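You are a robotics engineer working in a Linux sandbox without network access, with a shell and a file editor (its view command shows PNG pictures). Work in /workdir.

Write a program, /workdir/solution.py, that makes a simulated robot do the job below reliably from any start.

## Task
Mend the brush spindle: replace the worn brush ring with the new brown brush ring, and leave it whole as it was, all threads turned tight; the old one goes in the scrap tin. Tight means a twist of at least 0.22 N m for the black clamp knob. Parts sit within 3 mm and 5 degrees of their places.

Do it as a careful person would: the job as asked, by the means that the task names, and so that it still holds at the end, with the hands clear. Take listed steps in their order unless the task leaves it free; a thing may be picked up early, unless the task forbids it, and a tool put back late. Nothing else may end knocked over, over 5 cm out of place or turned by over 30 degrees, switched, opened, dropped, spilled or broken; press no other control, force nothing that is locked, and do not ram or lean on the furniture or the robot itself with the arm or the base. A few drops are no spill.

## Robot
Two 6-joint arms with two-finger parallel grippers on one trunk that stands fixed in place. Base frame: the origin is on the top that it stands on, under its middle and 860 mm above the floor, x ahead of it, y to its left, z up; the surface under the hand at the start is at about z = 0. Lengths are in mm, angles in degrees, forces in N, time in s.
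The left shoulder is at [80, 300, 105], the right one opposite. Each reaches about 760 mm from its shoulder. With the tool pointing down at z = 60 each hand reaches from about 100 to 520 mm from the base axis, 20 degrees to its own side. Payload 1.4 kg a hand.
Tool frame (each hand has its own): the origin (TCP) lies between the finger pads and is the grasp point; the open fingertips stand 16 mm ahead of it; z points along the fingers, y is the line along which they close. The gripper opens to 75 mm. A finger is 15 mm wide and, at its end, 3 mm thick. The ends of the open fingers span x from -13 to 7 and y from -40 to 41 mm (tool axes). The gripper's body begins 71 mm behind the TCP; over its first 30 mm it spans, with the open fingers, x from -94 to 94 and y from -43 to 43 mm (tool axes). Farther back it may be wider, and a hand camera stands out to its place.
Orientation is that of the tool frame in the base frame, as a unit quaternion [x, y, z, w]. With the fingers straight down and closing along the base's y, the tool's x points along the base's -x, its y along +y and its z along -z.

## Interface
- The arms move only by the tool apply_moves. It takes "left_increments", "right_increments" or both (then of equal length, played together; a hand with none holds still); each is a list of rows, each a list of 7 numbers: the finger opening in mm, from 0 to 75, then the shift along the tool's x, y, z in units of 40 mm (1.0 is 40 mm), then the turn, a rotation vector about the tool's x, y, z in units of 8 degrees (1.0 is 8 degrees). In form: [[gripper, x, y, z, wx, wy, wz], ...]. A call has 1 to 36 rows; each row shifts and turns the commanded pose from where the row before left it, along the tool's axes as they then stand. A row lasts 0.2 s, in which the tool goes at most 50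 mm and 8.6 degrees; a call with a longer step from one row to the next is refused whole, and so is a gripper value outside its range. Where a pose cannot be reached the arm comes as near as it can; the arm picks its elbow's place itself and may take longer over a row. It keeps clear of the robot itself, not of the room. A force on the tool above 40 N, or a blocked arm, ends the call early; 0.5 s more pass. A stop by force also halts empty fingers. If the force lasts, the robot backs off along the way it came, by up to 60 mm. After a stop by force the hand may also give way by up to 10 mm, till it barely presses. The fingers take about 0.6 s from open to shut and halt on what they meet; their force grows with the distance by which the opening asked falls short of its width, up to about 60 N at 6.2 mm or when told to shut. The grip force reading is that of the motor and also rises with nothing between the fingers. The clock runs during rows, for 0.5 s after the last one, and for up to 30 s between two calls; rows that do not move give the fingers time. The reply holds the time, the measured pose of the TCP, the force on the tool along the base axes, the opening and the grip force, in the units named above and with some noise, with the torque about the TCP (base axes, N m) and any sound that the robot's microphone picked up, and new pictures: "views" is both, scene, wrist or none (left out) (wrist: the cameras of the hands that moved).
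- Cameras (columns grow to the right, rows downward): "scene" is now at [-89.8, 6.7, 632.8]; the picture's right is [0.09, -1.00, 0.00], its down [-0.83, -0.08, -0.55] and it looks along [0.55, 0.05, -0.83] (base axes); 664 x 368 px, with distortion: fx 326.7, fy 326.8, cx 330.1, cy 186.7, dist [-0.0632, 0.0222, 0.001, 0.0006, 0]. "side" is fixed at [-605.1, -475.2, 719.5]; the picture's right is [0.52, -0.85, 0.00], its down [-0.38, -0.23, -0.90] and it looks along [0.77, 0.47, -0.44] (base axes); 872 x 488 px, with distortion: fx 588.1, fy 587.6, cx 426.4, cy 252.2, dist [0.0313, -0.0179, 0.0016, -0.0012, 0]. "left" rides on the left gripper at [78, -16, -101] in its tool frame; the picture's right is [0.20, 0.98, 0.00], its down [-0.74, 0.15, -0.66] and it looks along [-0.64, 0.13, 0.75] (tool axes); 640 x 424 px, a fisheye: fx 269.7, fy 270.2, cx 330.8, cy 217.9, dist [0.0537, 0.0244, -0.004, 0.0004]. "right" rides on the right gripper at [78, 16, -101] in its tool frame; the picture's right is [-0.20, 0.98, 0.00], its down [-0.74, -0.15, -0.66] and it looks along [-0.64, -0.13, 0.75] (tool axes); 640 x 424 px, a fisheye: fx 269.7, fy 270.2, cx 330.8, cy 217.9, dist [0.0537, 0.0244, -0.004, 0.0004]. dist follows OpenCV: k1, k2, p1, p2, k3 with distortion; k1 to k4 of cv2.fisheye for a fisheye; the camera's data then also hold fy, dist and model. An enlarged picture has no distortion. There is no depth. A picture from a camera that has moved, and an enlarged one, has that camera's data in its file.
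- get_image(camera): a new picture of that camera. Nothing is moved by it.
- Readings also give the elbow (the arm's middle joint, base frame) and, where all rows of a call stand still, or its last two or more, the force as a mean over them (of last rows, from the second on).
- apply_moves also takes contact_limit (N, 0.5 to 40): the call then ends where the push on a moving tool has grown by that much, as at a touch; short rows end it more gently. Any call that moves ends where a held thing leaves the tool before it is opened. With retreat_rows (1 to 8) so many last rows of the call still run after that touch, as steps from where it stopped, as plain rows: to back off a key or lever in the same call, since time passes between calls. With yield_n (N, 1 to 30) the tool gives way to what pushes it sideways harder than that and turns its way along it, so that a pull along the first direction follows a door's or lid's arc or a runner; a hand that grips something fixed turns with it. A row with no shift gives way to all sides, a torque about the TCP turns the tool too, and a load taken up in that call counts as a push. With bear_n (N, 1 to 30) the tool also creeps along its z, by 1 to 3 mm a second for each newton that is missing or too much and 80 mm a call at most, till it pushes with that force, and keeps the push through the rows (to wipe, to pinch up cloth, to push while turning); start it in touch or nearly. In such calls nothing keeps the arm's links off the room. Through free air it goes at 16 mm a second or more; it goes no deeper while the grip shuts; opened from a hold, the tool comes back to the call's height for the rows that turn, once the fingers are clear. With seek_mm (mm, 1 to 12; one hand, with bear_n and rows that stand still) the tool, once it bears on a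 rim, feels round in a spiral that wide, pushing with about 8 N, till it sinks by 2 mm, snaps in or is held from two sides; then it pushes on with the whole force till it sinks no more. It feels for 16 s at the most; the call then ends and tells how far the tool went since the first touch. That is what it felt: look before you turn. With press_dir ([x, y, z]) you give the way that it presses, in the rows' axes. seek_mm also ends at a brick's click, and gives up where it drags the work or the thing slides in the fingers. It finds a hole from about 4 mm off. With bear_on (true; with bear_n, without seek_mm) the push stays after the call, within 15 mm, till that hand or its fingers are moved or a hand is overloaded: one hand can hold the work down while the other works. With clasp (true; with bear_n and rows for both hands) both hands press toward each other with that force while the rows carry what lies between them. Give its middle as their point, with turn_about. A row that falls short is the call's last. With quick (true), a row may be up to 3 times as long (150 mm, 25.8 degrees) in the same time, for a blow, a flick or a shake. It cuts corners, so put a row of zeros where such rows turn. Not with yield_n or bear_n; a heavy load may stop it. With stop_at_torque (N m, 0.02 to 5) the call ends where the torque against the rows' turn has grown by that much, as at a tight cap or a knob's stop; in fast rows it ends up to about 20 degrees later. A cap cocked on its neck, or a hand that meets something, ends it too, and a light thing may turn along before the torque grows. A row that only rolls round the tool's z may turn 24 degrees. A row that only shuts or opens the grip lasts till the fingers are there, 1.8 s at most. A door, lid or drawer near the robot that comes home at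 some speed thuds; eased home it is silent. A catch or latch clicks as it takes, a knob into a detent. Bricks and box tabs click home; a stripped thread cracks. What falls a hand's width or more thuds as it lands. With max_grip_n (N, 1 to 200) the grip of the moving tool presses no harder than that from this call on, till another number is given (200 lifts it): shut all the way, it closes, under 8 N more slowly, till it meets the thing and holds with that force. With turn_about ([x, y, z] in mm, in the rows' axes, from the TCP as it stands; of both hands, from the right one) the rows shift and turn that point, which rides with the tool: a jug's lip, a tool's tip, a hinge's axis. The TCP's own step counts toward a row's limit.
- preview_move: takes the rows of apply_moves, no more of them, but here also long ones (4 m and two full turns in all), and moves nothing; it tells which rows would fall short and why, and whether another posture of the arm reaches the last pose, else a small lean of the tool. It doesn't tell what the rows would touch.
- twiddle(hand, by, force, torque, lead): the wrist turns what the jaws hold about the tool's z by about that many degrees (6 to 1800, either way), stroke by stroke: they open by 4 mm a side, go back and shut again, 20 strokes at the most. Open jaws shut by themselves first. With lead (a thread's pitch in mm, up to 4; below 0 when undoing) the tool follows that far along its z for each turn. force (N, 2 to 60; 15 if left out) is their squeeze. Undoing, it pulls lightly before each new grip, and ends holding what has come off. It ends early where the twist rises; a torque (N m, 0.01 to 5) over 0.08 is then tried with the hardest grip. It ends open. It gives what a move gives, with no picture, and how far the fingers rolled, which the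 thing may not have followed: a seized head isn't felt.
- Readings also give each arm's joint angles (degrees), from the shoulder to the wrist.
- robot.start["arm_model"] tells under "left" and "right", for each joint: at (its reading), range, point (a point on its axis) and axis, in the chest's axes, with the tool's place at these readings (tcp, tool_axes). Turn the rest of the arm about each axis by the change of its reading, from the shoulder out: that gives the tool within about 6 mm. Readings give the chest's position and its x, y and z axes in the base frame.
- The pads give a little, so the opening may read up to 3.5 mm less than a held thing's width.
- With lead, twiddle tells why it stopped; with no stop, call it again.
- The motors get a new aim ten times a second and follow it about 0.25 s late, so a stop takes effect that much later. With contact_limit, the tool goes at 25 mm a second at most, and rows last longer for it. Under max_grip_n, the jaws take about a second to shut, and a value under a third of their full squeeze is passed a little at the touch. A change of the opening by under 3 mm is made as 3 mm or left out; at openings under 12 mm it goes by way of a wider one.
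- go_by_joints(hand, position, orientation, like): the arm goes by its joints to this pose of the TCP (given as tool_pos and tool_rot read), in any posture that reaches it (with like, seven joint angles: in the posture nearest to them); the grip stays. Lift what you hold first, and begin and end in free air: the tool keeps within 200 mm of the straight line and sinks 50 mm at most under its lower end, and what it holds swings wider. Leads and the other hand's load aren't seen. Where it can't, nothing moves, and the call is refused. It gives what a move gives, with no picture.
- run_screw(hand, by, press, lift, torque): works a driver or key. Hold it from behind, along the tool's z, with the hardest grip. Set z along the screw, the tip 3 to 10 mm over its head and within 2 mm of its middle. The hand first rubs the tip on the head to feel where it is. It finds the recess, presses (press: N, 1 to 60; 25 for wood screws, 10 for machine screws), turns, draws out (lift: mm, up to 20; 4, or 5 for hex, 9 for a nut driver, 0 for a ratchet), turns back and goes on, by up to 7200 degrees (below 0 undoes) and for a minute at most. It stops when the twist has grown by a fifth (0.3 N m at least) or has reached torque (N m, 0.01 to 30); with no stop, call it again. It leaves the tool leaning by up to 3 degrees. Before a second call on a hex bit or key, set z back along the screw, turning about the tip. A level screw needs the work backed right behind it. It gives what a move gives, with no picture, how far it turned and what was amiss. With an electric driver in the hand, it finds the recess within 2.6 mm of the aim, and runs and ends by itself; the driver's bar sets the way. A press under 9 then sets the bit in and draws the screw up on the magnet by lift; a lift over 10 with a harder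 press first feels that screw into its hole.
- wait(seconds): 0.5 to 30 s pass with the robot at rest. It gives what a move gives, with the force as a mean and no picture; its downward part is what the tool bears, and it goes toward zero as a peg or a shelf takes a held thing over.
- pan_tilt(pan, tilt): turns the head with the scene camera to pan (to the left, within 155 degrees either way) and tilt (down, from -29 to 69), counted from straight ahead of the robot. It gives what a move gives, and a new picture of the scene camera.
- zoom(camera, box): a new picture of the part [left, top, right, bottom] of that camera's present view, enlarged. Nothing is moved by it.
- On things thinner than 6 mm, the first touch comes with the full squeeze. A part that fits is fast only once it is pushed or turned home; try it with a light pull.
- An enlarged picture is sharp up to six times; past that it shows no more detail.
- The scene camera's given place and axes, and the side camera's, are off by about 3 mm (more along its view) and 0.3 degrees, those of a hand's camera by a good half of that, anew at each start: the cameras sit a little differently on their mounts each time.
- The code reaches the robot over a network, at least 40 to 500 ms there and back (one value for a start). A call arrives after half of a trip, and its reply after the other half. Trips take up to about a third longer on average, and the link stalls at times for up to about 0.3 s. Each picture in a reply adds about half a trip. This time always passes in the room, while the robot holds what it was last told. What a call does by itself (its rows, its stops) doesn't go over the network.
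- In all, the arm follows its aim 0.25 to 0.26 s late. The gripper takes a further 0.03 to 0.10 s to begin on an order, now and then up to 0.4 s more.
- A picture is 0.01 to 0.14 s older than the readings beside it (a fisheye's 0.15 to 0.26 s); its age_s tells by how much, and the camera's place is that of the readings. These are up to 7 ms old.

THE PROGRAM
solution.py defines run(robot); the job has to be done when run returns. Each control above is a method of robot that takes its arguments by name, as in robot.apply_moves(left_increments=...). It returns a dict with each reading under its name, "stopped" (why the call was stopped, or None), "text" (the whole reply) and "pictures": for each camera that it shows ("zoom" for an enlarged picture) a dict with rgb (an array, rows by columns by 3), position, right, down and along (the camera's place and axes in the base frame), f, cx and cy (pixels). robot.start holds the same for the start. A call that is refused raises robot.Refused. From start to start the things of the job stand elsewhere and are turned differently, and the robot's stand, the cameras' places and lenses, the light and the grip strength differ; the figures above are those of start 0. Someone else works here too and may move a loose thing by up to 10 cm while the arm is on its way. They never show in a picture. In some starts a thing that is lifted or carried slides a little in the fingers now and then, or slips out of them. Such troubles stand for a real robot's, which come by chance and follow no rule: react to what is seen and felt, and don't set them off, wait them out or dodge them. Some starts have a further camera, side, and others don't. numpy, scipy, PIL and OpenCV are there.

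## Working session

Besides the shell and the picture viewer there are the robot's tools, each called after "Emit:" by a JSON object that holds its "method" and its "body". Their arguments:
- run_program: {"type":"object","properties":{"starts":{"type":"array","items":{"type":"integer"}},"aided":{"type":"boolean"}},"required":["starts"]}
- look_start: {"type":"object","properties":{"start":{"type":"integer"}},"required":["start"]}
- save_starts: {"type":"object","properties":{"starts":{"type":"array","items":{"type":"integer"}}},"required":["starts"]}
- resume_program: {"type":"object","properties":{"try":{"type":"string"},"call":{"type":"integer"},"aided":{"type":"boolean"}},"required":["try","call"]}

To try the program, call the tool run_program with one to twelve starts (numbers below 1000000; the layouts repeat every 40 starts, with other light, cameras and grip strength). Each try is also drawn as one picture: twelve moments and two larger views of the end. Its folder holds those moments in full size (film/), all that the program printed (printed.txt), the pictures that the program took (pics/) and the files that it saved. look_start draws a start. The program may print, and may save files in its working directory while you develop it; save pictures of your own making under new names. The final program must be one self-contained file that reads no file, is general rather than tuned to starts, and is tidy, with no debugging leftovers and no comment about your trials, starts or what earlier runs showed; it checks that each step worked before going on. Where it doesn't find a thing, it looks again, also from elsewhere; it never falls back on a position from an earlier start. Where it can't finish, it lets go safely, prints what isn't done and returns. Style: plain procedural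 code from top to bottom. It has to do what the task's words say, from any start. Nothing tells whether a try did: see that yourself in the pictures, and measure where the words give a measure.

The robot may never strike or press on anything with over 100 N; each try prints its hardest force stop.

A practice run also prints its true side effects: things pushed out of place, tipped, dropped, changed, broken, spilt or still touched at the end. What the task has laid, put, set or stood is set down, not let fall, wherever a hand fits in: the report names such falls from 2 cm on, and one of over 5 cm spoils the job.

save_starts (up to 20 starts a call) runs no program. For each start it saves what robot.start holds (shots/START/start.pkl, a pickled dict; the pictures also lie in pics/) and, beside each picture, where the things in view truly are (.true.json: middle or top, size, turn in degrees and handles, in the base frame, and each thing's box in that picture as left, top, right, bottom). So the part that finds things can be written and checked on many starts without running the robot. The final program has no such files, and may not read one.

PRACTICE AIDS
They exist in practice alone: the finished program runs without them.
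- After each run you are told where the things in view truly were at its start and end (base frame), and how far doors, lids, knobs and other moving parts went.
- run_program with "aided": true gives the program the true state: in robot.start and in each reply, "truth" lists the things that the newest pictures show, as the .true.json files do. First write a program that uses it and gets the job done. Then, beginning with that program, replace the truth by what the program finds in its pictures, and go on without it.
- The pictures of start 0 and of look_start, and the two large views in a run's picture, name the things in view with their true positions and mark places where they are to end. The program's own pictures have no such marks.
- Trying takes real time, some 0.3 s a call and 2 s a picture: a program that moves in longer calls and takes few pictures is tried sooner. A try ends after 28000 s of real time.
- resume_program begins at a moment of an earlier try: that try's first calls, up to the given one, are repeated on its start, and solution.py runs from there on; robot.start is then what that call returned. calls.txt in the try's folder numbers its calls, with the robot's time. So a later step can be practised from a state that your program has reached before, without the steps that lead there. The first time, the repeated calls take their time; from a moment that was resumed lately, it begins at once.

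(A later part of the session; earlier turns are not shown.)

```bash
cd /workdir && cat src/a_kin.py
```

```text
"""Replace the worn brush ring on the polisher spindle.

Each arm first calibrates itself from the pictures of its hand camera. The parts then come off
the spindle one by one and go back in the reverse order, with the new ring at the bottom.
Lengths are in mm, angles in degrees unless a name says otherwise.
"""
import cv2
import numpy as np
from scipy.linalg import block_diag
from scipy.optimize import least_squares
from scipy.spatial import ConvexHull, cKDTree
from scipy.spatial.transform import Rotation

UP = np.array([0.0, 0.0, 1.0])
JOINTS = [0, 1, 3, 4, 5, 6]


# ---------------------------------------------------------------- geometry and kinematics

def turn(vector):
    """Rotation matrix of a rotation vector in degrees."""
    return Rotation.from_rotvec(vector, degrees=True).as_matrix()


def turn_between(start, end):
    """Rotation vector in degrees, in base axes, that takes one orientation to the other."""
    return Rotation.from_matrix(end @ start.T).as_rotvec(degrees=True)


def unit(v):
    return v / np.maximum(np.linalg.norm(v, axis=-1, keepdims=True), 1e-12)


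def heading(azimuth):
    return np.array([np.cos(np.radians(azimuth)), np.sin(np.radians(azimuth)), 0.0])


def hand_axes(azimuth, tilt, roll=0.0):
    """Fingers pointing down, leant forward by tilt along azimuth, and rolled about themselves."""
    return turn(azimuth * UP) @ turn([0, -tilt, 0]) @ np.diag([-1.0, 1.0, -1.0]) @ turn(roll * UP)


def squared_up(axes):
    u, _, v = np.linalg.svd(axes)
    return u @ v


def cross_matrices(v):
    return np.cross(np.eye(3), v[..., None, :])


def chain(arm, q):
    """Joint axes, points on them and the tool pose for the joint angles q."""
    rot, shift = np.eye(3), arm["chest"]
    steps = turn(arm["axes"] * (q - arm["zero"])[:, None])
    axes, points = np.empty((6, 3)), np.empty((6, 3))
    for j, (axis, point, step) in enumerate(zip(arm["axes"], arm["points"], steps)):
        axes[j], points[j] = rot @ axis, rot @ point + shift
        shift = shift + rot @ (point - step @ point)
        rot = rot @ step
    return axes, points, rot @ arm["tcp"] + shift, rot @ arm["tool"]


def jacobian(axes, points, at):
    """Shift of the point `at` and turn of the hand for one degree of each joint."""
    return np.vstack([np.radians(np.cross(axes, at - points)).T, axes.T])


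def joint_loads(arm, q):
    """Rough torque of the arm's own weight on each joint, in N m."""
    axes, points, tcp, _ = chain(arm, q)
    lumps = [(1, 1.2, (points[1] + points[2]) / 2), (2, 1.0, (points[2] + points[3]) / 2),
             (3, 0.5, points[4]), (4, 0.4, points[5]), (5, 0.7, (points[5] + tcp) / 2)]
    loads = np.zeros(6)
    for link, mass, centre in lumps:
        arms = np.cross(centre - points[:link + 1], -0.00981 * mass * UP)
        loads[:link + 1] += (arms * axes[:link + 1]).sum(1)
    return loads


def true_chain(arm, q, play):
    """Like chain, but as the arm truly stands at the readings q."""
    axes, points, tcp, rot = chain(arm, q + arm["offset"] + (USUAL_FLEX + arm["flex"]) * joint_loads(arm, q) + play)
    return axes, points + arm["shift"], tcp + arm["shift"], rot


def true_pose(arm, q, pos, rot, play):
    """Where the hand truly is when it reads (q, pos, rot)."""
    _, _, pos0, rot0 = chain(arm, q)
    _, _, pos1, rot1 = true_chain(arm, q, play)
    change = rot1 @ rot0.T
    return pos1 + change @ (pos - pos0), change @ rot


def solve_joints(arm, pos, rot):
    """Joint readings that put the hand truly at this pose, and how far they fall short."""
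    q = np.array([arm["axes"][0][2] * azimuth_to(arm, pos), 10.0, 100.0, 40.0, 90.0, 0.0])
    weight = np.array([1.0, 1.0, 1.0, 3.0, 3.0, 3.0])
    for _ in range(40):
        axes, points, now, now_rot = true_chain(arm, q, arm["play"])
        error = weight * np.r_[pos - now, turn_between(now_rot, rot)]
        jac = weight[:, None] * jacobian(axes, points, now)
        step = np.linalg.solve(jac.T @ jac + 0.01 * np.eye(6), jac.T @ error)
        before, q = q, np.clip(q + step / max(1.0, np.abs(step).max() / 20), *arm["limits"])
        if np.abs(q - before).max() < 0.002:
            break
    return q, np.linalg.norm(error)


def azimuth_to(arm, pos):
    way = pos[:2] - arm["foot"][:2]
    return np.degrees(np.arctan2(way[1], way[0]))


def read_pose(reply, hand):
    q = np.array(reply[hand + "_joint angles"], float)[JOINTS]
    return q, np.array(reply[hand + "_tool_pos"], float), Rotation.from_quat(reply[hand + "_tool_rot"]).as_matrix()


def new_arm(start, hand):
    """Everything that is known about one arm; calibration fills in the errors."""
    model, lens = start["arm_model"][hand], start["pictures"][hand]
    _, pos, rot = read_pose(start, hand)
    chest = np.array(start["chest position"], float)
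    points = np.array(model["point"], float)[JOINTS]
    tool = squared_up(np.array(model["tool_axes"], float).T)
    return {
        "hand": hand, "chest": chest, "foot": (chest + points[0]) * [1, 1, 0], "points": points,
        "axes": unit(np.array(model["axis"], float)[JOINTS]), "zero": np.array(model["at"], float)[JOINTS],
        "limits": np.array(model["range"], float)[JOINTS].T, "tcp": np.array(model["tcp"], float), "tool": tool,
        "lens": {key: lens[key] for key in ("f", "fy", "cx", "cy", "dist", "model")},
        "size": lens["rgb"].shape[1::-1], "eye": rot.T @ (lens["position"] - pos), "eye_rot": tool.T @ picture_axes(lens),
        "offset": np.zeros(6), "flex": np.zeros(6), "mount": np.zeros(6), "play": np.zeros(6), "shift": np.zeros(3),
        "aim": (pos, rot), "reply": start, "grip": 75.0, "views": [], "map": None,
    }


# ---------------------------------------------------------------- cameras

def picture_axes(picture):
    return squared_up(np.array([picture["right"], picture["down"], picture["along"]], float).T)


def lens_pixels(lens, local):
    """Pixels of points given in the camera's own axes."""
    x, y, z = local[..., 0], local[..., 1], local[..., 2]
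    if lens.get("model") == "fisheye":
        radius = np.maximum(np.hypot(x, y), 1e-9)
        angle = np.arctan2(radius, z)
        scale = angle * np.polyval(np.r_[lens["dist"][::-1], 1], angle ** 2) / radius
    else:
        scale = 1 / np.maximum(z, 1e-3)
    return np.stack([lens["f"] * x * scale + lens["cx"], lens.get("fy", lens["f"]) * y * scale + lens["cy"]], -1)


def lens_rays(lens, pixels):
    """Unit rays, in the camera's own axes, through these pixels."""
    flat = (pixels - [lens["cx"], lens["cy"]]) / [lens["f"], lens.get("fy", lens["f"])]
    if lens.get("model") != "fisheye":
        return unit(np.concatenate([flat, np.ones_like(flat[..., :1])], -1))
    angles = np.linspace(0, 1.7, 2000)
    angle = np.interp(np.linalg.norm(flat, axis=-1), angles * np.polyval(np.r_[lens["dist"][::-1], 1], angles ** 2), angles)
    return np.concatenate([unit(flat) * np.sin(angle)[..., None], np.cos(angle)[..., None]], -1)


def project(view, points):
    return lens_pixels(view["lens"], (points - view["pos"]) @ view["rot"])


def place_view(arm, view):
    """Work out the true place of the camera, and of the hand, for a picture of this arm."""
    pos, rot = true_pose(arm, view["q"], view["read_pos"], view["read_rot"], view["play"])
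    view["pos"], view["rot"] = pos + rot @ arm["mount"][:3], rot @ turn(arm["mount"][3:])
    view["tool_rot"] = rot @ arm["eye_rot"].T
    view["tool_pos"] = pos - view["tool_rot"] @ arm["eye"]
    return view


def new_view(arm, picture):
    lens = {key: picture[key] for key in ("f", "fy", "cx", "cy", "dist", "model") if key in picture}
    return place_view(arm, {
        "rgb": picture["rgb"], "lens": lens, "q": read_pose(arm["reply"], arm["hand"])[0], "play": arm["play"].copy(),
        "read_pos": np.array(picture["position"], float), "read_rot": picture_axes(picture),
        "opening": arm["reply"][arm["hand"] + "_gripper_width"]})


# ---------------------------------------------------------------- self-calibration

PLAY = np.array([0.15, 0.06, 0.07, 0.07, 0.07, 0.07])
SPREAD = np.r_[[0.3, 0.5, 0.5, 3.0, 3.0, 3.0], [0.01, 0.03, 0.04, 0.15, 0.15, 0.15], [2.0] * 3, [0.2] * 3]
USUAL_FLEX = np.array([0.0, 0.04, 0.03, 0.2, 0.2, 0.2])


def add_features(view):
    grey = cv2.cvtColor(view["rgb"], cv2.COLOR_RGB2GRAY)
    keys, view["marks"] = cv2.SIFT_create(contrastThreshold=0.015, enable_precise_upscale=True).detectAndCompute(grey, None)
    view["pixels"] = np.array([key.pt for key in keys]).reshape(-1, 2)
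    view["rays"] = lens_rays(view["lens"], view["pixels"])


def match_views(a, b, slack):
    """Pairs of features that look alike and fit the two cameras' places within slack (radians)."""
    pairs = cv2.BFMatcher().knnMatch(a["marks"], b["marks"], k=2)
    pairs = np.array([(m.queryIdx, m.trainIdx) for m, n in pairs if m.distance < 0.75 * n.distance], int).reshape(-1, 2)
    ray_a, ray_b = a["rays"][pairs[:, 0]] @ a["rot"].T, b["rays"][pairs[:, 1]] @ b["rot"].T
    riding = np.linalg.norm(a["pixels"][pairs[:, 0]] - b["pixels"][pairs[:, 1]], axis=1) < 3
    off_plane = np.abs((ray_a * np.cross(unit(a["pos"] - b["pos"]), ray_b)).sum(1))
    return pairs[(off_plane < slack) & ~riding]


def find_landmarks(views, slack):
    """Chain the matches into landmarks: their places, and their sightings (view, feature, landmark)."""
    parent = {}

    def root(key):
        while parent.setdefault(key, key) != key:
            key = parent[key]
        return key

    for i, a in enumerate(views):
        for j, b in enumerate(views[:i]):
            for m, n in match_views(a, b, slack):
                parent[root((i, m))] = root((j, n))
    tracks = {}
    for key in list(parent):
        tracks.setdefault(root(key), []).append(key)
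    places, sightings = [], []
    for track in tracks.values():
        if len(track) < 3 or len({i for i, _ in track}) < len(track):
            continue
        eyes = np.array([views[i]["pos"] for i, _ in track])
        rays = np.array([views[i]["rot"] @ views[i]["rays"][m] for i, m in track])
        across = np.eye(3) - rays[:, :, None] * rays[:, None, :]
        place = np.linalg.solve(across.sum(0) + 1e-9 * np.eye(3), np.einsum("nij,nj->i", across, eyes))
        distance = np.linalg.norm(place - eyes, axis=1)
        miss = np.linalg.norm(unit(place - eyes) - rays, axis=1)
        if np.ptp(eyes, axis=0).max() > 50 and miss.max() < slack and 120 < distance.min() < 3000:
            sightings += [(i, m, len(places)) for i, m in track]
            places.append(place)
    return np.array(places).reshape(-1, 3), np.array(sightings, int).reshape(-1, 3)


def sighting_terms(places, eyes, rays, focal, scatter):
    """Robustly weighted misses in pixels, their derivatives by landmark and by camera, and the plain misses."""
    distance = np.linalg.norm(places - eyes, axis=1)[:, None]
    sight = (places - eyes) / distance
    miss = focal * (sight - rays)
    size = np.linalg.norm(miss, axis=1)
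    weight = (1 / 0.3 / np.sqrt(1 + (size / scatter) ** 2))[:, None, None]
    by_place = weight * focal * (np.eye(3) - sight[:, :, None] * sight[:, None, :]) / distance[:, :, None]
    by_camera = np.concatenate([-by_place, weight * np.radians(focal) * cross_matrices(rays)], 2)
    return weight[:, 0] * miss, by_place, by_camera, size


def view_jacobian(arm, view):
    axes, points, _, _ = true_chain(arm, view["q"], view["play"])
    return jacobian(axes, points, view["pos"])


def calibrate(arm, slack):
    """Bundle adjustment of joint offsets, joint flex, camera mount, play and landmarks; gives the misses."""
    views = arm["views"]
    places, sightings = find_landmarks(views, slack)
    if len(places) < 40:
        return None
    count, (seen_in, _, seen) = len(views), sightings.T
    local = np.array([views[i]["rays"][m] for i, m, _ in sightings])
    prior = 1 / np.r_[SPREAD, np.tile(PLAY, count)] ** 2
    for round_ in range(25):
        eyes, rots = np.array([v["pos"] for v in views]), np.array([v["rot"] for v in views])
        rays = np.einsum("nij,nj->ni", rots[seen_in], local)
        scatter = max(0.4, 150 * slack * 0.7 ** round_)
        miss, by_place, by_camera, size = sighting_terms(places[seen], eyes[seen_in], rays, arm["lens"]["f"], scatter)
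        place_h, place_g = np.tile(1e-5 * np.eye(3), (len(places), 1, 1)), np.zeros((len(places), 3))
        camera_h, camera_g = np.zeros((count, 6, 6)), np.zeros((count, 6))
        for jac, hessian, gradient, index in ((by_place, place_h, place_g, seen), (by_camera, camera_h, camera_g, seen_in)):
            np.add.at(hessian, index, jac.transpose(0, 2, 1) @ jac)
            np.add.at(gradient, index, np.einsum("nij,ni->nj", jac, miss))
        link = np.zeros((count, 6, len(places), 3))
        link[seen_in, :, seen, :] = by_camera.transpose(0, 2, 1) @ by_place
        link = link.reshape(6 * count, -1, 3)
        place_inverse = np.linalg.inv(place_h)
        carried = np.einsum("axi,xij->axj", link, place_inverse).reshape(6 * count, -1)
        hessian = block_diag(*camera_h) - carried @ link.reshape(6 * count, -1).T
        gradient = camera_g.ravel() - carried @ place_g.ravel()
        jacs = [view_jacobian(arm, v) for v in views]
        shared = [np.hstack([j, j * joint_loads(arm, v["q"]), block_diag(v["rot"], v["rot"])]) for j, v in zip(jacs, views)]
        effect = np.hstack([np.vstack(shared), block_diag(*jacs)])
        errors = np.concatenate([arm["offset"], arm["flex"], arm["mount"]] + [v["play"] for v in views])
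        step = -np.linalg.solve(effect.T @ hessian @ effect + np.diag(prior), effect.T @ gradient + prior * errors)
        places = places - np.einsum("xij,xj->xi", place_inverse, place_g + np.einsum("axi,a->xi", link, effect @ step))
        arm["offset"], arm["flex"], arm["mount"], *plays = (errors + step).reshape(-1, 6)
        for view, play in zip(views, plays):
            view["play"] = play
            place_view(arm, view)
    good = (size < 0.8) & (np.bincount(seen, size < 0.8)[seen] >= 3)
    arm["map"] = {"places": places[seen[good]], "marks": np.array([views[i]["marks"][m] for i, m, _ in sightings[good]])}
    return size


def rebase(arm, by):
    """Shift the calibrated frame, whose origin the pictures alone leave open."""
    arm["shift"], arm["foot"] = arm["shift"] + by, arm["foot"] + by * [1, 1, 0]
    arm["map"]["places"] = arm["map"]["places"] + by
    for view in arm["views"]:
        place_view(arm, view)


def fix_on_map(arm, view):
    """Find the joints' present play from the landmarks that this picture shows."""
    add_features(view)
    places, marks = arm["map"]["places"], arm["map"]["marks"]
    near = cKDTree(project(view, places)).query_ball_point(view["pixels"], 6.0)
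    pairs = []
    for feature, options in enumerate(near):
        if options:
            unlike = np.linalg.norm(marks[options] - view["marks"][feature], axis=1)
            if unlike.min() < 230:
                pairs.append((feature, options[unlike.argmin()]))
    if len(pairs) < 15:
        return 0
    features, landmarks = np.array(pairs).T
    for scatter in (3, 2, 1, 0.6, 0.4, 0.4, 0.4):
        rays = view["rays"][features] @ view["rot"].T
        miss, _, by_camera, size = sighting_terms(places[landmarks], view["pos"], rays, arm["lens"]["f"], scatter)
        jac = by_camera.reshape(-1, 6) @ view_jacobian(arm, view)
        prior = 1 / (2 * PLAY) ** 2
        view["play"] = view["play"] - np.linalg.solve(jac.T @ jac + np.diag(prior), jac.T @ miss.ravel() + prior * view["play"])
        place_view(arm, view)
    arm["play"] = view["play"].copy()
    return int((size < 0.8).sum())
```

```bash
cd /workdir && cat src/b_see.py src/c_move.py src/d_knob.py
```

```text
# ---------------------------------------------------------------- shapes and their outlines

# A shape is a list of coaxial cylinders (radius, foot, top, edges); the letters name the edges
# that show in a picture: t the top rim, b the bottom rim, s the sides. A bore has no height.
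NECK = [(16.0, 19.0, 31.0, "tbs"), (5.5, 31.0, 31.0, "t")]
BRUSH = [(35.0, 1.0, 16.0, ""), (22.4, 17.4, 19.0, "tb")] + NECK
FELT = [(38.0, 0.6, 18.6, "tbs"), (22.0, 19.2, 19.2, "t")] + NECK
SPACER = [(13.0, 0.0, 12.0, "tbs"), (5.5, 12.0, 12.0, "t")]
WASHER = [(18.0, 0.0, 9.0, "tbs"), (5.5, 9.0, 9.0, "t")]
KNOB = [(11.0, 0.0, 6.0, "bs"), (18.0, 6.0, 20.0, "tbs")]

FINGER = [(6, 0, 16), (-5, 0, 16), (6, 3, 16), (-5, 3, 16), (-40, 0, -38), (-40, 0, -70), (13, 0, -70),
          (-30, 30, -70), (13, 30, -70), (13, 30, -55)]
PALM = [(x, y, z) for x in (-40, 13) for y in (-75, 75) for z in (-130, -68)]
FINGER_FACES, PALM_FACES = ConvexHull(FINGER).equations, ConvexHull(PALM).equations


def raised(shape, by):
    return [(radius, foot + by, top + by, edges) for radius, foot, top, edges in shape]


def behind_hand(view, points, margin=1.5):
    """Which points the camera's own hand hides."""
    eye = (view["pos"] - view["tool_pos"]) @ view["tool_rot"]
    local = (points - view["tool_pos"]) @ view["tool_rot"]
    jaw = np.array([0, view["opening"] / 2, 0])
    hidden = np.zeros(len(points), bool)
    for faces, mirror, shift in ((FINGER_FACES, [1, 1, 1], jaw), (FINGER_FACES, [1, -1, 1], jaw), (PALM_FACES, [1, 1, 1], 0)):
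        start = faces[:, :3] @ (eye * mirror - shift) + faces[:, 3] - margin
        rate = ((local - eye) * mirror) @ faces[:, :3].T
        crossing = -start / np.where(np.abs(rate) < 1e-9, 1e-9, rate)
        hidden |= np.where(rate < 0, crossing, 0).max(1) < np.where(rate < 0, 1, crossing).min(1).clip(max=1)
    return hidden


def behind_shape(shape, eye, points):
    """Which points the shape hides from the eye; all is given in the shape's own axes."""
    way = eye - points
    rise = np.where(np.abs(way[:, 2]) < 1e-9, 1e-9, way[:, 2])
    nearest = -(points[:, :2] * way[:, :2]).sum(1) / (way[:, :2] ** 2).sum(1)
    hidden = np.zeros(len(points), bool)
    for radius, foot, top, _ in shape:
        if top - foot > 0.5:
            low, high = np.sort([(foot + 0.1 - points[:, 2]) / rise, (top - 0.1 - points[:, 2]) / rise], axis=0)
            closest = points[:, :2] + np.clip(nearest, np.maximum(low, 0), high)[:, None] * way[:, :2]
            hidden |= (high > 0) & (np.linalg.norm(closest, axis=1) < radius - 0.1)
    return hidden


def facing(axis, way):
    """Axes with z along the axis and x towards way."""
    side = unit(np.cross(axis, way))
    return np.column_stack([np.cross(side, axis), side, axis])


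def in_picture(view, pixels, margin=3):
    height, width = view["rgb"].shape[:2]
    inside = (pixels > margin).all(-1) & (pixels < [width - 1 - margin, height - 1 - margin]).all(-1)
    if view["lens"].get("model") == "fisheye":
        inside &= np.linalg.norm(pixels - [width / 2, height / 2], axis=-1) < 0.48 * width
    return inside


def outline(view, shape, foot_point, axis=UP, spacing=1.5):
    """Points on the visible edges of a shape, and the edges' normals in the picture."""
    axes = facing(axis, view["pos"] - foot_point)
    eye = (view["pos"] - foot_point) @ axes
    points, tangents = [], []
    for radius, foot, top, edges in shape:
        angles = np.linspace(0, 2 * np.pi, max(24, int(2 * np.pi * min(radius, 22) / spacing)), endpoint=False)
        ring = np.column_stack([np.cos(angles), np.sin(angles), 0 * angles])
        for letter, height in (("t", top), ("b", foot)):
            if letter in edges:
                points.append(radius * ring + height * UP)
                tangents.append(np.cross(UP, ring))
        if "s" in edges:
            heights = np.arange(foot + 1, top - 0.9, spacing)[:, None]
            graze = np.degrees(np.arccos(min(1, radius / eye[0])))
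            for angle in (graze, -graze):
                points.append(radius * heading(angle) + heights * UP)
                tangents.append(np.tile(UP, (len(heights), 1)))
    points, tangents = np.vstack(points), np.vstack(tangents)
    seen = ~behind_shape(shape, eye, points)
    points, tangents = points[seen] @ axes.T + foot_point, tangents[seen] @ axes.T
    pixels = project(view, points)
    normals = unit(project(view, points + 0.2 * tangents) - pixels) @ [[0, 1], [-1, 0]]
    seen = in_picture(view, pixels) & ~behind_hand(view, points)
    return points[seen], normals[seen]


# ---------------------------------------------------------------- fitting shapes to pictures

def sample(image, pixels):
    flat = pixels.reshape(-1, 2).astype(np.float32)
    padded = np.vstack([flat, np.zeros((-len(flat) % 1024 + 1024, 2), np.float32)]).reshape(-1, 1024, 2)
    values = cv2.remap(image, padded, None, cv2.INTER_LINEAR)
    return values.reshape(-1, *image.shape[2:])[:len(flat)].reshape(*pixels.shape[:-1], *image.shape[2:])


def slopes(view, blur):
    """Slopes of brightness and of two colour differences along the picture's columns and rows."""
    if ("slopes", blur) not in view:
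        mix = np.float32([[0.58, 1.1, 0.6], [0.58, -1.1, 0.6], [0.58, 0, -1.2]])
        image = cv2.GaussianBlur((16 * np.sqrt(view["rgb"] + np.float32(12))) @ mix, (0, 0), blur)
        view["slopes", blur] = [cv2.Sobel(image, cv2.CV_32F, *order, scale=blur / 8) for order in ((1, 0), (0, 1))]
    return view["slopes", blur]


def edge_field(view, blur):
    """Direction of the edges as (cos, sin) of the doubled angle, fading where they are faint."""
    if ("edges", blur) not in view:
        dx, dy = slopes(view, blur)
        xx, yy, xy = (dx * dx).sum(2), (dy * dy).sum(2), (dx * dy).sum(2)
        view["edges", blur] = np.dstack([xx - yy, 2 * xy]) / (xx + yy + 25)[..., None]
    return view["edges", blur]


def pixels_per_mm(view, point):
    across = unit(np.cross(point - view["pos"], view["rot"][:, 1]))
    return np.linalg.norm(project(view, point + across) - project(view, point))


def outline_scores(views, shape, foot_point, shifts, grain, axis=UP):
    """How well the outline lies on edges, from about 0 to 1, for each shift of the shape."""
    total, count = np.zeros(len(shifts)), 0
    for view in views:
        points, normals = outline(view, shape, foot_point, axis, spacing=max(1.5, 1.5 * grain))
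        blur = float(np.clip(np.round(grain * pixels_per_mm(view, foot_point)) / 2, 0.8, 6))
        doubled = np.column_stack([normals[:, 0] ** 2 - normals[:, 1] ** 2, 2 * normals[:, 0] * normals[:, 1]])
        total += (sample(edge_field(view, blur), project(view, points + shifts[:, None])) * doubled).sum((1, 2))
        count += len(points)
    return total / (count + 5)


def shift_grid(ways, reaches, grain):
    """All shifts along these directions, each up to its reach."""
    steps = np.meshgrid(*[np.arange(-(reach // grain), reach // grain + 1) * grain for reach in reaches])
    return np.column_stack([step.ravel() for step in steps]) @ np.array(ways, float)


def edge_offsets(view, pixels, normals, reach, blur):
    """Distance along each normal to the clearest edge within reach, and how clear that is."""
    steps = np.linspace(-reach, reach, 21)
    dx, dy = (sample(slope, pixels[:, None] + steps[:, None] * normals[:, None]) for slope in slopes(view, blur))
    nx, ny = normals[:, 0, None, None], normals[:, 1, None, None]
    across, along = np.linalg.norm(dx * nx + dy * ny, axis=2), np.linalg.norm(dx * ny - dy * nx, axis=2)
    left, middle, right = across[:, :-2], across[:, 1:-1], across[:, 2:]
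    clear = np.where((middle >= left) & (middle > right), np.maximum(middle - 2 * along[:, 1:-1], 0), 0)
    best = (np.arange(len(pixels)), (np.sqrt(clear) * np.exp(-(steps[1:-1] / reach) ** 2)).argmax(1))
    between = 0.5 * (right - left)[best] / np.maximum((2 * middle - left - right)[best], 1e-6)
    return steps[1:-1][best[1]] + np.clip(between, -1, 1) * reach / 10, clear[best] ** 2 / (clear[best] ** 2 + 9)


def refine(views, shape, foot_point, freedoms, axis=UP):
    """Settle the shape on the edges. Each row of freedoms is a likely shift and turn (about the foot point)."""
    freedoms, amounts = np.array(freedoms, float), np.zeros(len(freedoms))
    point, direction = foot_point, axis
    for reach in (2.0, 1.5, 1.2, 1.0, 0.8, 0.8, 0.8):
        hessian, gradient, support, count = np.eye(len(amounts)), -amounts, 0, 0
        for view in views:
            points, normals = outline(view, shape, point, direction, spacing=1.0)
            scale, pixels = pixels_per_mm(view, point), project(view, points)
            blur = float(np.clip(np.round(0.6 * scale) / 2, 0.8, 3))
            offsets, clear = edge_offsets(view, pixels, normals, max(reach * scale, 1.5), blur)
            motions = freedoms[:, None, :3] + np.cross(np.radians(freedoms[:, None, 3:]), points - point)
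            jac = ((project(view, points + 0.01 * motions) - pixels) * normals).sum(2).T / 0.01
            noise = max(0.35 * reach * scale, 0.5)
            weight = clear / (1 + (offsets / noise) ** 2)
            hessian, gradient = hessian + jac.T @ (jac * weight[:, None]) / (2 * noise) ** 2, gradient + jac.T @ (weight * offsets) / (2 * noise) ** 2
            support, count = support + weight.sum(), count + len(points)
        amounts = amounts + np.linalg.solve(hessian, gradient)
        change = amounts @ freedoms
        point, direction = foot_point + change[:3], turn(change[3:]) @ axis
    return point, direction, support / (count + 10)


def free(shift=(0, 0, 0), lean=(0, 0, 0), axes=np.eye(3)):
    """Freedoms for refine: likely shifts along, and turns about, the given axes."""
    rows = block_diag(axes.T * np.array(shift)[:, None], axes.T * np.array(lean)[:, None])
    return rows[rows.any(1)]


# ---------------------------------------------------------------- moving and looking

def hand_pose(arm):
    """True pose of the tool at the last reading."""
    q, pos, rot = read_pose(arm["reply"], arm["hand"])
    view = {"q": q, "play": arm["play"], "read_pos": pos + rot @ arm["eye"], "read_rot": rot @ arm["eye_rot"]}
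    place_view(arm, view)
    return view["tool_pos"], view["tool_rot"]


def reading_for(arm, pos, rot):
    """The pose that the arm reads when its tool truly has this one."""
    q, _ = solve_joints(arm, pos, rot)
    _, _, read_pos, read_rot = chain(arm, q)
    _, _, true_pos, true_rot = true_chain(arm, q, arm["play"])
    return read_pos + pos - true_pos, rot @ true_rot.T @ read_rot


def reachable(arm, pos, rot):
    return solve_joints(arm, pos, rot)[1] < 1.0


def opening(arm):
    return arm["reply"][arm["hand"] + "_gripper_width"]


def note_reply(arm, reply, aim=None):
    """Keep the readings. Where the commanded pose isn't known, it is taken to be the read one."""
    arm["reply"] = reply
    arm["aim"] = aim if aim is not None and not reply["stopped"] else read_pose(reply, arm["hand"])[1:]
    return reply


def play_rows(robot, arm, aims, step=30.0, still=1, **options):
    """Lead the commanded pose through these poses, in rows of at most `step` mm. A number among them is a new opening."""
    (pos, rot), rows = arm["aim"], []
    for aim in aims:
        if np.isscalar(aim):
            arm["grip"] = float(aim)
            rows += [[arm["grip"], 0, 0, 0, 0, 0, 0]] * 2
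            continue
        next_pos, next_rot = aim
        spin = rot.T @ turn_between(rot, next_rot)
        count = int(np.ceil(max(np.linalg.norm(next_pos - pos) / step, np.linalg.norm(spin) / 8.4, 1e-6)))
        for _ in range(count):
            rows.append([arm["grip"], *(rot.T @ (next_pos - pos) / count / 40), *(spin / count / 8)])
            rot = rot @ turn(spin / count)
        pos = next_pos
    rows = np.array(rows + [[arm["grip"], 0, 0, 0, 0, 0, 0]] * still, float).tolist()
    for first in range(0, len(rows), 36):
        reply = robot.apply_moves(**{arm["hand"] + "_increments": rows[first:first + 36]}, **options)
        if reply["stopped"]:
            break
    return note_reply(arm, reply, (pos, rot))


def move(robot, arm, *poses, **options):
    """Go through these true poses of the tool."""
    return play_rows(robot, arm, [pose if np.isscalar(pose) else reading_for(arm, *pose) for pose in poses], **options)


def nudge(robot, arm, shift, spin=np.zeros(3), **options):
    pos, rot = arm["aim"]
    return play_rows(robot, arm, [(pos + shift, turn(spin) @ rot)], **options)


def settle(robot, arm, pos, rot, within=0.5, tries=6):
    """Work off what friction and sag leave between the tool and this true pose; gives the miss."""
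    for attempt in range(tries + 1):
        now, now_rot = hand_pose(arm)
        miss, spin = pos - now, turn_between(now_rot, rot)
        if attempt == tries or (np.linalg.norm(miss) < within and np.linalg.norm(spin) < 0.5):
            return miss
        nudge(robot, arm, 0.8 * miss, 0.6 * spin, still=0)


def set_grip(robot, arm, width, **options):
    return play_rows(robot, arm, [width], **options)


def snapshot(robot, arm):
    """A new picture of the hand camera; it also tells the present play of the joints."""
    view = new_view(arm, robot.get_image(camera=arm["hand"])["pictures"][arm["hand"]])
    if arm["map"] is None:
        add_features(view)
    else:
        view["landmarks"] = fix_on_map(arm, view)
    return view


def close_up(robot, arm, centre, half_width, half_height):
    """An enlarged picture of the upright box about centre, or None where that is out of view."""
    pos, rot = hand_pose(arm)
    whole = {"lens": arm["lens"], "pos": pos + rot @ arm["eye"], "rot": rot @ arm["eye_rot"]}
    across = facing(UP, whole["pos"] - centre)
    corners = [centre + half_width * way + rise * UP for way in (*across.T[:2], *-across.T[:2]) for rise in (-half_height, half_height)]
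    pixels = project(whole, np.array(corners))
    low, high = np.clip([pixels.min(0), pixels.max(0)], 0, arm["size"]).astype(int).tolist()
    if min(high[0] - low[0], high[1] - low[1]) < 20:
        return None
    return new_view(arm, robot.zoom(camera=arm["hand"], box=low + high)["pictures"]["zoom"])


# ---------------------------------------------------------------- the survey of the bench

# Reach from the arm's foot, swing towards the robot's middle, height, tilt, extra yaw and roll.
SURVEY = [(260, 5, 215, 25, 0, 0), (210, 30, 220, 22, 10, 25), (230, 60, 220, 22, -10, -25), (340, 68, 225, 25, -20, 10),
          (370, 42, 225, 28, 15, -45), (340, 15, 220, 28, 25, 45), (280, 40, 240, 42, 0, 0), (300, 25, 215, 20, -15, -15)]
REST = (250, -5, 215, 25, 0, 0)
CELL = 2.0
BENCH = np.stack(np.meshgrid(np.arange(60, 560, CELL), np.arange(-420, 480, CELL), [0.0], indexing="ij"), -1)[:, :, 0]


def polar_pose(arm, reach, swing, height, tilt, yaw, roll):
    inward = -np.sign(arm["foot"][1])
    return arm["foot"] + reach * heading(inward * swing) + height * UP, hand_axes(inward * (swing + yaw), tilt, inward * roll)


def top_view(views, height):
    """The bench from above, as the median of these pictures, and the number of pictures for each cell."""
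    points, layers = BENCH.reshape(-1, 3) + height * UP, []
    for view in views:
        pixels, way = project(view, points), view["pos"] - points
        seen = in_picture(view, pixels) & (way[:, 2] > 0.3 * np.linalg.norm(way, axis=1))
        seen[seen] = ~behind_hand(view, points[seen], 3)
        layers.append(np.where(seen[:, None], sample(view["rgb"], pixels), np.float32(np.inf)))
    layers = np.sort(layers, axis=0)
    count = np.isfinite(layers[..., 0]).sum(0)
    middle = (layers[np.maximum(count - 1, 0) // 2, np.arange(len(points))] + layers[count // 2, np.arange(len(points))]) / 2
    return np.where(count[:, None] > 0, middle, 0).reshape(BENCH.shape), count.reshape(BENCH.shape[:2])


def square_mean(image, side):
    cells = int(side / CELL) // 2 * 2 + 1
    return cv2.blur(np.float32(image), (cells, cells), borderType=cv2.BORDER_CONSTANT)


def find_plate(arm):
    """The middle of the stand's dark green plate, with bright bench all round it, and how well it fits."""
    colours, count = top_view(arm["views"], PLATE_TOP)
    red, green, blue = colours.transpose(2, 0, 1)
    is_green = (green > 1.12 * red + 2) & (green > 0.8 * blue) & (green < 130) & (count > 0)
    inner, outer = square_mean(is_green, 120), square_mean(is_green, 160)
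    score = inner - (outer * 160 ** 2 - inner * 120 ** 2) / (160 ** 2 - 120 ** 2)
    return BENCH.reshape(-1, 3)[score.argmax()], score.max()


PLATE_TOP = 12.0
STACK = (raised(BRUSH, 24) + raised(SPACER, 55) + raised(BRUSH, 67) + raised(SPACER, 98) + raised(FELT, 110)
         + raised(WASHER, 141) + raised(KNOB, 150))


def look_pose(arm, target, back, height, tilt, swing=0.0):
    """A pose `back` mm short of the target, as seen from the arm's foot but swung round the target."""
    azimuth = azimuth_to(arm, target) + swing
    return (target - back * heading(azimuth)) * [1, 1, 0] + height * UP, hand_axes(azimuth, tilt)


def survey(robot, arm):
    """Calibrate the arm and find the stand; gives the foot of the spindle."""
    for entry in SURVEY:
        move(robot, arm, polar_pose(arm, *entry))
        arm["views"].append(snapshot(robot, arm))
    for slack in (0.12, 0.02):
        calibrate(arm, slack)
    q, pos, rot = read_pose(robot.start, arm["hand"])
    rebase(arm, pos - true_pose(arm, q, pos, rot, np.zeros(6))[0])
    stand, fit = find_plate(arm)
    print("plate", stand, fit)
    move(robot, arm, look_pose(arm, stand, 80, 215, 28))
    close = []
    for back, height, tilt, swing in ((75, 190, 22, -30), (85, 120, 25, -15), (90, 100, 22, 20), (70, 160, 18, 35), (60, 195, 28, 0)):
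        move(robot, arm, look_pose(arm, stand, back, height, tilt, swing))
        arm["views"].append(snapshot(robot, arm))
        close.append((arm["views"][-1], close_up(robot, arm, stand + 105 * UP, 45, 75)))
    calibrate(arm, 0.008)
    for whole, view in close:
        view["play"] = whole["play"]
        place_view(arm, view)
    views = [view for _, view in close]
    shifts = shift_grid(np.eye(3), (20, 20, 8), 2.0)
    scores = outline_scores(views, STACK, stand, shifts, 2.0)
    stand, _, support = refine(views, STACK, stand + shifts[scores.argmax()], free((3, 3, 3)))
    print("stack", stand, scores.max(), support, arm["offset"], arm["flex"], arm["mount"], refine(views, STACK, stand, free((3, 3, 3), (1, 1, 0)))[1] * 57.3)
    rebase(arm, -stand[2] * UP)
    arm["stand"] = stand * [1, 1, 0]


# ---------------------------------------------------------------- gripping

def grip_pose(arm, point, tilt, swing=0.0):
    """The pose that has the fingertips level with `point` and on either side of the upright axis through it."""
    azimuth, lean = azimuth_to(arm, point) + swing, np.radians(tilt)
    above = 15.5 * np.cos(lean) + 6 * np.sin(lean)
    return point + above * UP - 6 * np.sin(lean) * heading(azimuth), hand_axes(azimuth, tilt)


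def sweep(arm, point, tilt, start, end, step, rise=0.0):
    """Poses that take the hand round the upright axis through `point`."""
    shares = np.linspace(0, 1, int(np.ceil(abs(end - start) / step)) + 1)[1:]
    return [grip_pose(arm, point + share * rise * UP, tilt, start + share * (end - start)) for share in shares]
```

```bash
cd /workdir && cat dev/harness.py dev/e2.py dev/build.sh dev/draw.py && ls runs/009_start11 runs/009_start11/pics | head -60 && tail -5 runs/009_start11/calls.txt && cat runs/009_start11/log.txt | tail -40
```

```text
# ---- development harness
import builtins, pickle, time, traceback, os
np.set_printoptions(precision=2, suppress=True, linewidth=220)
_log = open('log.txt', 'w')
_T = {'clock': 0, 'n': 0, 'truth': {}}
def print(*a):
    builtins.print('[%d %.0fs]' % (_T['n'], _T['clock']), *[round(float(x), 2) if isinstance(x, (float, np.floating)) else x for x in a], file=_log); _log.flush()
def strip(o):
    if isinstance(o, dict): return {k: strip(v) for k, v in o.items() if not isinstance(k, tuple)}
    if isinstance(o, list): return [strip(v) for v in o]
    if isinstance(o, tuple): return tuple(strip(v) for v in o)
    return o
def save(name, o): pickle.dump(strip(o), open(name + '.pkl', 'wb'))
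class Spy:
    def __init__(s, r): s.r = r; s.start = r.start; s.Refused = r.Refused; s.f = open('trace.txt', 'w')
    def __getattr__(s, name):
        def call(**kw):
            _T['n'] += 1
            t0 = time.time(); r = getattr(s.r, name)(**kw); wall = time.time() - t0; _T['wall'] = _T.get('wall', {}); _T['wall'][name] = _T['wall'].get(name, 0) + wall
            _T['clock'] = r.get('clock', _T['clock'])
            for t in r.get('truth') or []:
                if 'centre' in t: _T['truth'][t['name'], t['centre'][2] if 'spacer' in t['name'] else 0] = (t['centre'], t.get('yaw'), t.get('tilt'), _T['n'])
            h = kw.get('hand') or ('left' if 'left_increments' in kw else 'right')
            if h + '_tool_pos' in r:
                extra = [l for l in r['text'].split('\n') if not l.startswith(('left_', 'right_', 'chest', 'clock', 'head', 'left joints', 'right joints'))]
                builtins.print(_T['n'], name, h, {k: (v if 'incre' not in k else len(v)) for k, v in kw.items()}, 't', r['clock'], 'wall %.1f' % wall, r[h + '_tool_pos'], 'F', r[h + '_contact_force'], 'M', r[h + '_moment'], 'w', r[h + '_gripper_width'], r[h + '_grip_force'], 'q', r[h + '_joint angles'], extra, file=s.f); s.f.flush()
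            _T['last'] = r
            return r
        return call
def truth(robot, cam, *names):
    r = robot.get_image(camera=cam)
    for t in r.get('truth') or []:
        if any(n in t['name'] for n in names): print('   TRUTH', t['name'], t.get('centre'), 'yaw', t.get('yaw'), 'tilt', t.get('tilt'))
    return r
_main = globals().get('run')
def run(robot):
    try: (globals().get('experiment') or _main)(Spy(robot))
    except Exception: print(traceback.format_exc()); raise
    finally: print('wall', {k: round(v) for k, v in _T['wall'].items()}, 'cpu', time.process_time())
def load(path): return pickle.load(open('/workdir/runs/' + path + '.pkl', 'rb'))
def sidepic(robot, name, centre, half=60, cam='side'):
    c = robot.start0[cam] if hasattr(robot, 'start0') and False else robot.get_image(camera=cam)['pictures'][cam]
    loc = (np.array(centre) - c['position']) @ picture_axes(c); u = lens_pixels({k: c[k] for k in ('f', 'cx', 'cy')}, loc); r = half * c['f'] / loc[2]
    z = robot.zoom(camera=cam, box=[int(u[0] - 1.7 * r), int(u[1] - r), int(u[0] + 1.7 * r), int(u[1] + r)])
    cv2.imwrite(name + '.png', z['pictures']['zoom']['rgb'][..., ::-1])
    for t in z.get('truth') or []:
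        if 'centre' in t and any(k in t['name'] for k in ('clamp', 'stand')): print('   TRUTH', name, t['name'], t['centre'], t.get('yaw'), t.get('tilt'))
def experiment(robot):
    arms = load('006_start11/arms')
    for h,a in arms.items():
        a['shift']=np.zeros(3); rebase(a, np.array([295,75,0])-a['stand']); a['stand']=np.array([295.,75,0]); a['reply']=robot.start
    arm = arms['left']; S = arm['stand']
    arm['play']=np.zeros(6)
    set_grip(robot,arm,48)
    z=154; turned=0; tilt=12; A=56
    P=S+z*UP
    move(robot, arm, grip_pose(arm,P,tilt,0),step=8); m=settle(robot,arm,*grip_pose(arm,P,tilt,0))
    move(robot,arm,*sweep(arm,P,tilt,0,A,8))
    for i in range(30):
        P=S+z*UP; rise=1.25*2*A/360
        r=move(robot,arm,48,*sweep(arm,P,tilt,A,-A,8),0,*sweep(arm,P,tilt,-A,A,8,rise),still=0)
        turned+=2*A; z+=rise
        print(i,turned,opening(arm),hand_pose(arm)[0]-grip_pose(arm,S+z*UP,tilt,A)[0],r['left_contact_force'],r['left_moment'][2],r['stopped'])
        if i>=17:
            z0=hand_pose(arm)[0][2]
            r=nudge(robot,arm,5*UP,still=0); dz=hand_pose(arm)[0][2]-z0
            k=[t for t in robot.get_image(camera='left')['truth'] if 'clamp knob' in t['name'] or 'stand' in t['name']]
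            print('  pull',dz,r['left_contact_force'][2],[(t['centre'],t['yaw'],t['tilt']) for t in k])
            if dz>3: break
            nudge(robot,arm,-5*UP,still=0)
    r=nudge(robot,arm,15*UP,step=3); print(hand_pose(arm)[0],r['left_contact_force'])
    sidepic(robot,'b',S+160*UP)
    save('arms', arms)
#!/bin/bash
# builds dev/S.py (library for offline tests) and solution.py (library + optional extra files)
cd /workdir; cat src/*.py > dev/S.py; cat dev/S.py "$@" > solution.py; python3 -m py_compile solution.py
import numpy as np, cv2
from PIL import Image
def overlay(S,view,items,scale=1,flip=True,crop=None):
    im=(255*(view['rgb']/255.)**0.8).astype(np.uint8)
    im=cv2.resize(im,None,fx=scale,fy=scale,interpolation=cv2.INTER_CUBIC)
    for it in items:
        shape,p=it[:2]; ax=it[2] if len(it)>2 else S.UP; col=it[3] if len(it)>3 else (0,255,0)
        pts,n=S.outline(view,shape,p,ax,spacing=2.5)
        for u in (S.project(view,pts)+.5)*scale-.5: cv2.circle(im,(int(round(u[0]*16)),int(round(u[1]*16))),12,col,-1,cv2.LINE_AA,4)
    return im[::-1,::-1] if flip else im
def sheet(ims,cols,path,w=None):
    if w: ims=[cv2.resize(np.ascontiguousarray(i),(w,int(i.shape[0]*w/i.shape[1])),interpolation=cv2.INTER_AREA) for i in ims]
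    h=max(i.shape[0] for i in ims); w=max(i.shape[1] for i in ims)
    W=np.zeros((h*-(-len(ims)//cols),w*cols,3),np.uint8)
    for k,i in enumerate(ims): W[k//cols*h:k//cols*h+i.shape[0],k%cols*w:k%cols*w+i.shape[1]]=i
    Image.fromarray(W).save(path)
runs/009_start11:
arms.pkl
b.png
calls.txt
film
film.png
log.txt
pics
printed.txt
solution.py
trace.txt

runs/009_start11/pics:
135_left.json
135_left.png
139_left.json
139_left.png
144_left.json
144_left.png
146_side.json
146_side.png
147_zoom.json
147_zoom.png
111 271.4 s apply_moves
112 271.5 s get_image
113 273.5 s apply_moves
114 273.6 s get_image
115 273.9 s zoom
[10 115s] 0 112 34.7 [-1.42  0.13 -0.15] [-0.9, 2.6, -0.3] 0.01 None
[11 123s] 1 224 34.7 [-1.06  0.39  0.02] [-1.1, 1.2, -0.5] -0.03 None
[12 131s] 2 336 34.7 [-1.13  0.52  0.74] [0.0, 0.1, 1.1] -0.03 None
[13 139s] 3 448 34.7 [-0.49  0.16  0.34] [0.1, 3.4, 0.2] -0.12 None
[14 147s] 4 560 34.3 [-0.6   0.38  0.16] [1.2, -0.8, 2.4] -0.01 None
[15 155s] 5 672 34.0 [-0.68 -0.37  0.19] [-1.2, 1.4, 0.1] -0.04 None
[16 163s] 6 784 33.7 [-0.22 -0.1   0.28] [-0.7, 1.9, 1.1] -0.05 None
[17 171s] 7 896 33.3 [-0.24 -0.55 -0.45] [-1.4, 3.4, -0.4] -0.07 None
[18 179s] 8 1008 33.7 [ 0.26 -0.34 -0.17] [-0.1, 2.2, -0.7] -0.07 None
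[19 186s] 9 1120 34.0 [ 0.04 -0.8   0.94] [0.8, 1.7, 0.6] -0.03 None
[20 194s] 10 1232 34.3 [-0.   -0.6   0.08] [0.2, 1.1, 0.3] -0.05 None
[21 202s] 11 1344 34.7 [ 0.92 -0.64  0.65] [0.6, -0.5, 1.3] -0.09 None
[22 210s] 12 1456 34.7 [ 1.07 -0.59  0.19] [-0.2, 1.8, 0.8] -0.04 None
[23 218s] 13 1568 34.7 [ 1.86 -0.45  0.52] [0.5, 2.3, 2.3] -0.07 None
[24 226s] 14 1680 34.3 [ 1.4  -0.75  0.24] [-1.1, 3.3, 0.6] -0.05 None
[25 234s] 15 1792 33.7 [ 1.66 -0.95  0.87] [-0.3, 1.1, -0.2] -0.09 None
[26 242s] 16 1904 33.3 [ 1.7  -0.85  0.85] [-0.2, 1.7, -0.1] -0.05 None
[27 250s] 17 2016 33.7 [ 1.95 -0.83  0.22] [1.0, 1.3, 1.1] -0.08 None
[29 251s]   pull 0.68 -6.9 [([295.0, 75.0, 80.0], -90.0, 0), ([295.0, 74.0, 167.0], 121.0, 0)]
[31 261s] 18 2128 33.7 [ 3.52 -0.1   0.42] [2.1, 2.3, 1.4] -0.11 None
[33 262s]   pull 0.09 -4.1 [([295.0, 75.0, 80.0], -90.0, 0), ([295.0, 75.0, 167.0], -128.0, 0)]
[35 270s] 19 2240 34.3 [ 1.92 -0.96  0.62] [0.6, 1.9, 0.1] -0.02 None
[37 271s]   pull 4.53 -1.3 [([295.0, 75.0, 80.0], -90.0, 0), ([292.0, 72.0, 172.0], -17.0, 1)]
[38 274s] [292.98  70.58 198.35] [-0.4, 2.5, -1.5]
[40 274s]    TRUTH b polisher spindle stand [295.0, 75.0, 80.0] -90.0 0
[40 274s]    TRUTH b steel clamp washer [295.0, 75.0, 145.0] -90.0 0
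[40 274s]    TRUTH b black clamp knob [291.0, 71.0, 188.0] -17.0 1
[40 274s] wall {'apply_moves': 755, 'get_image': 8, 'zoom': 1} cpu 2.24
```

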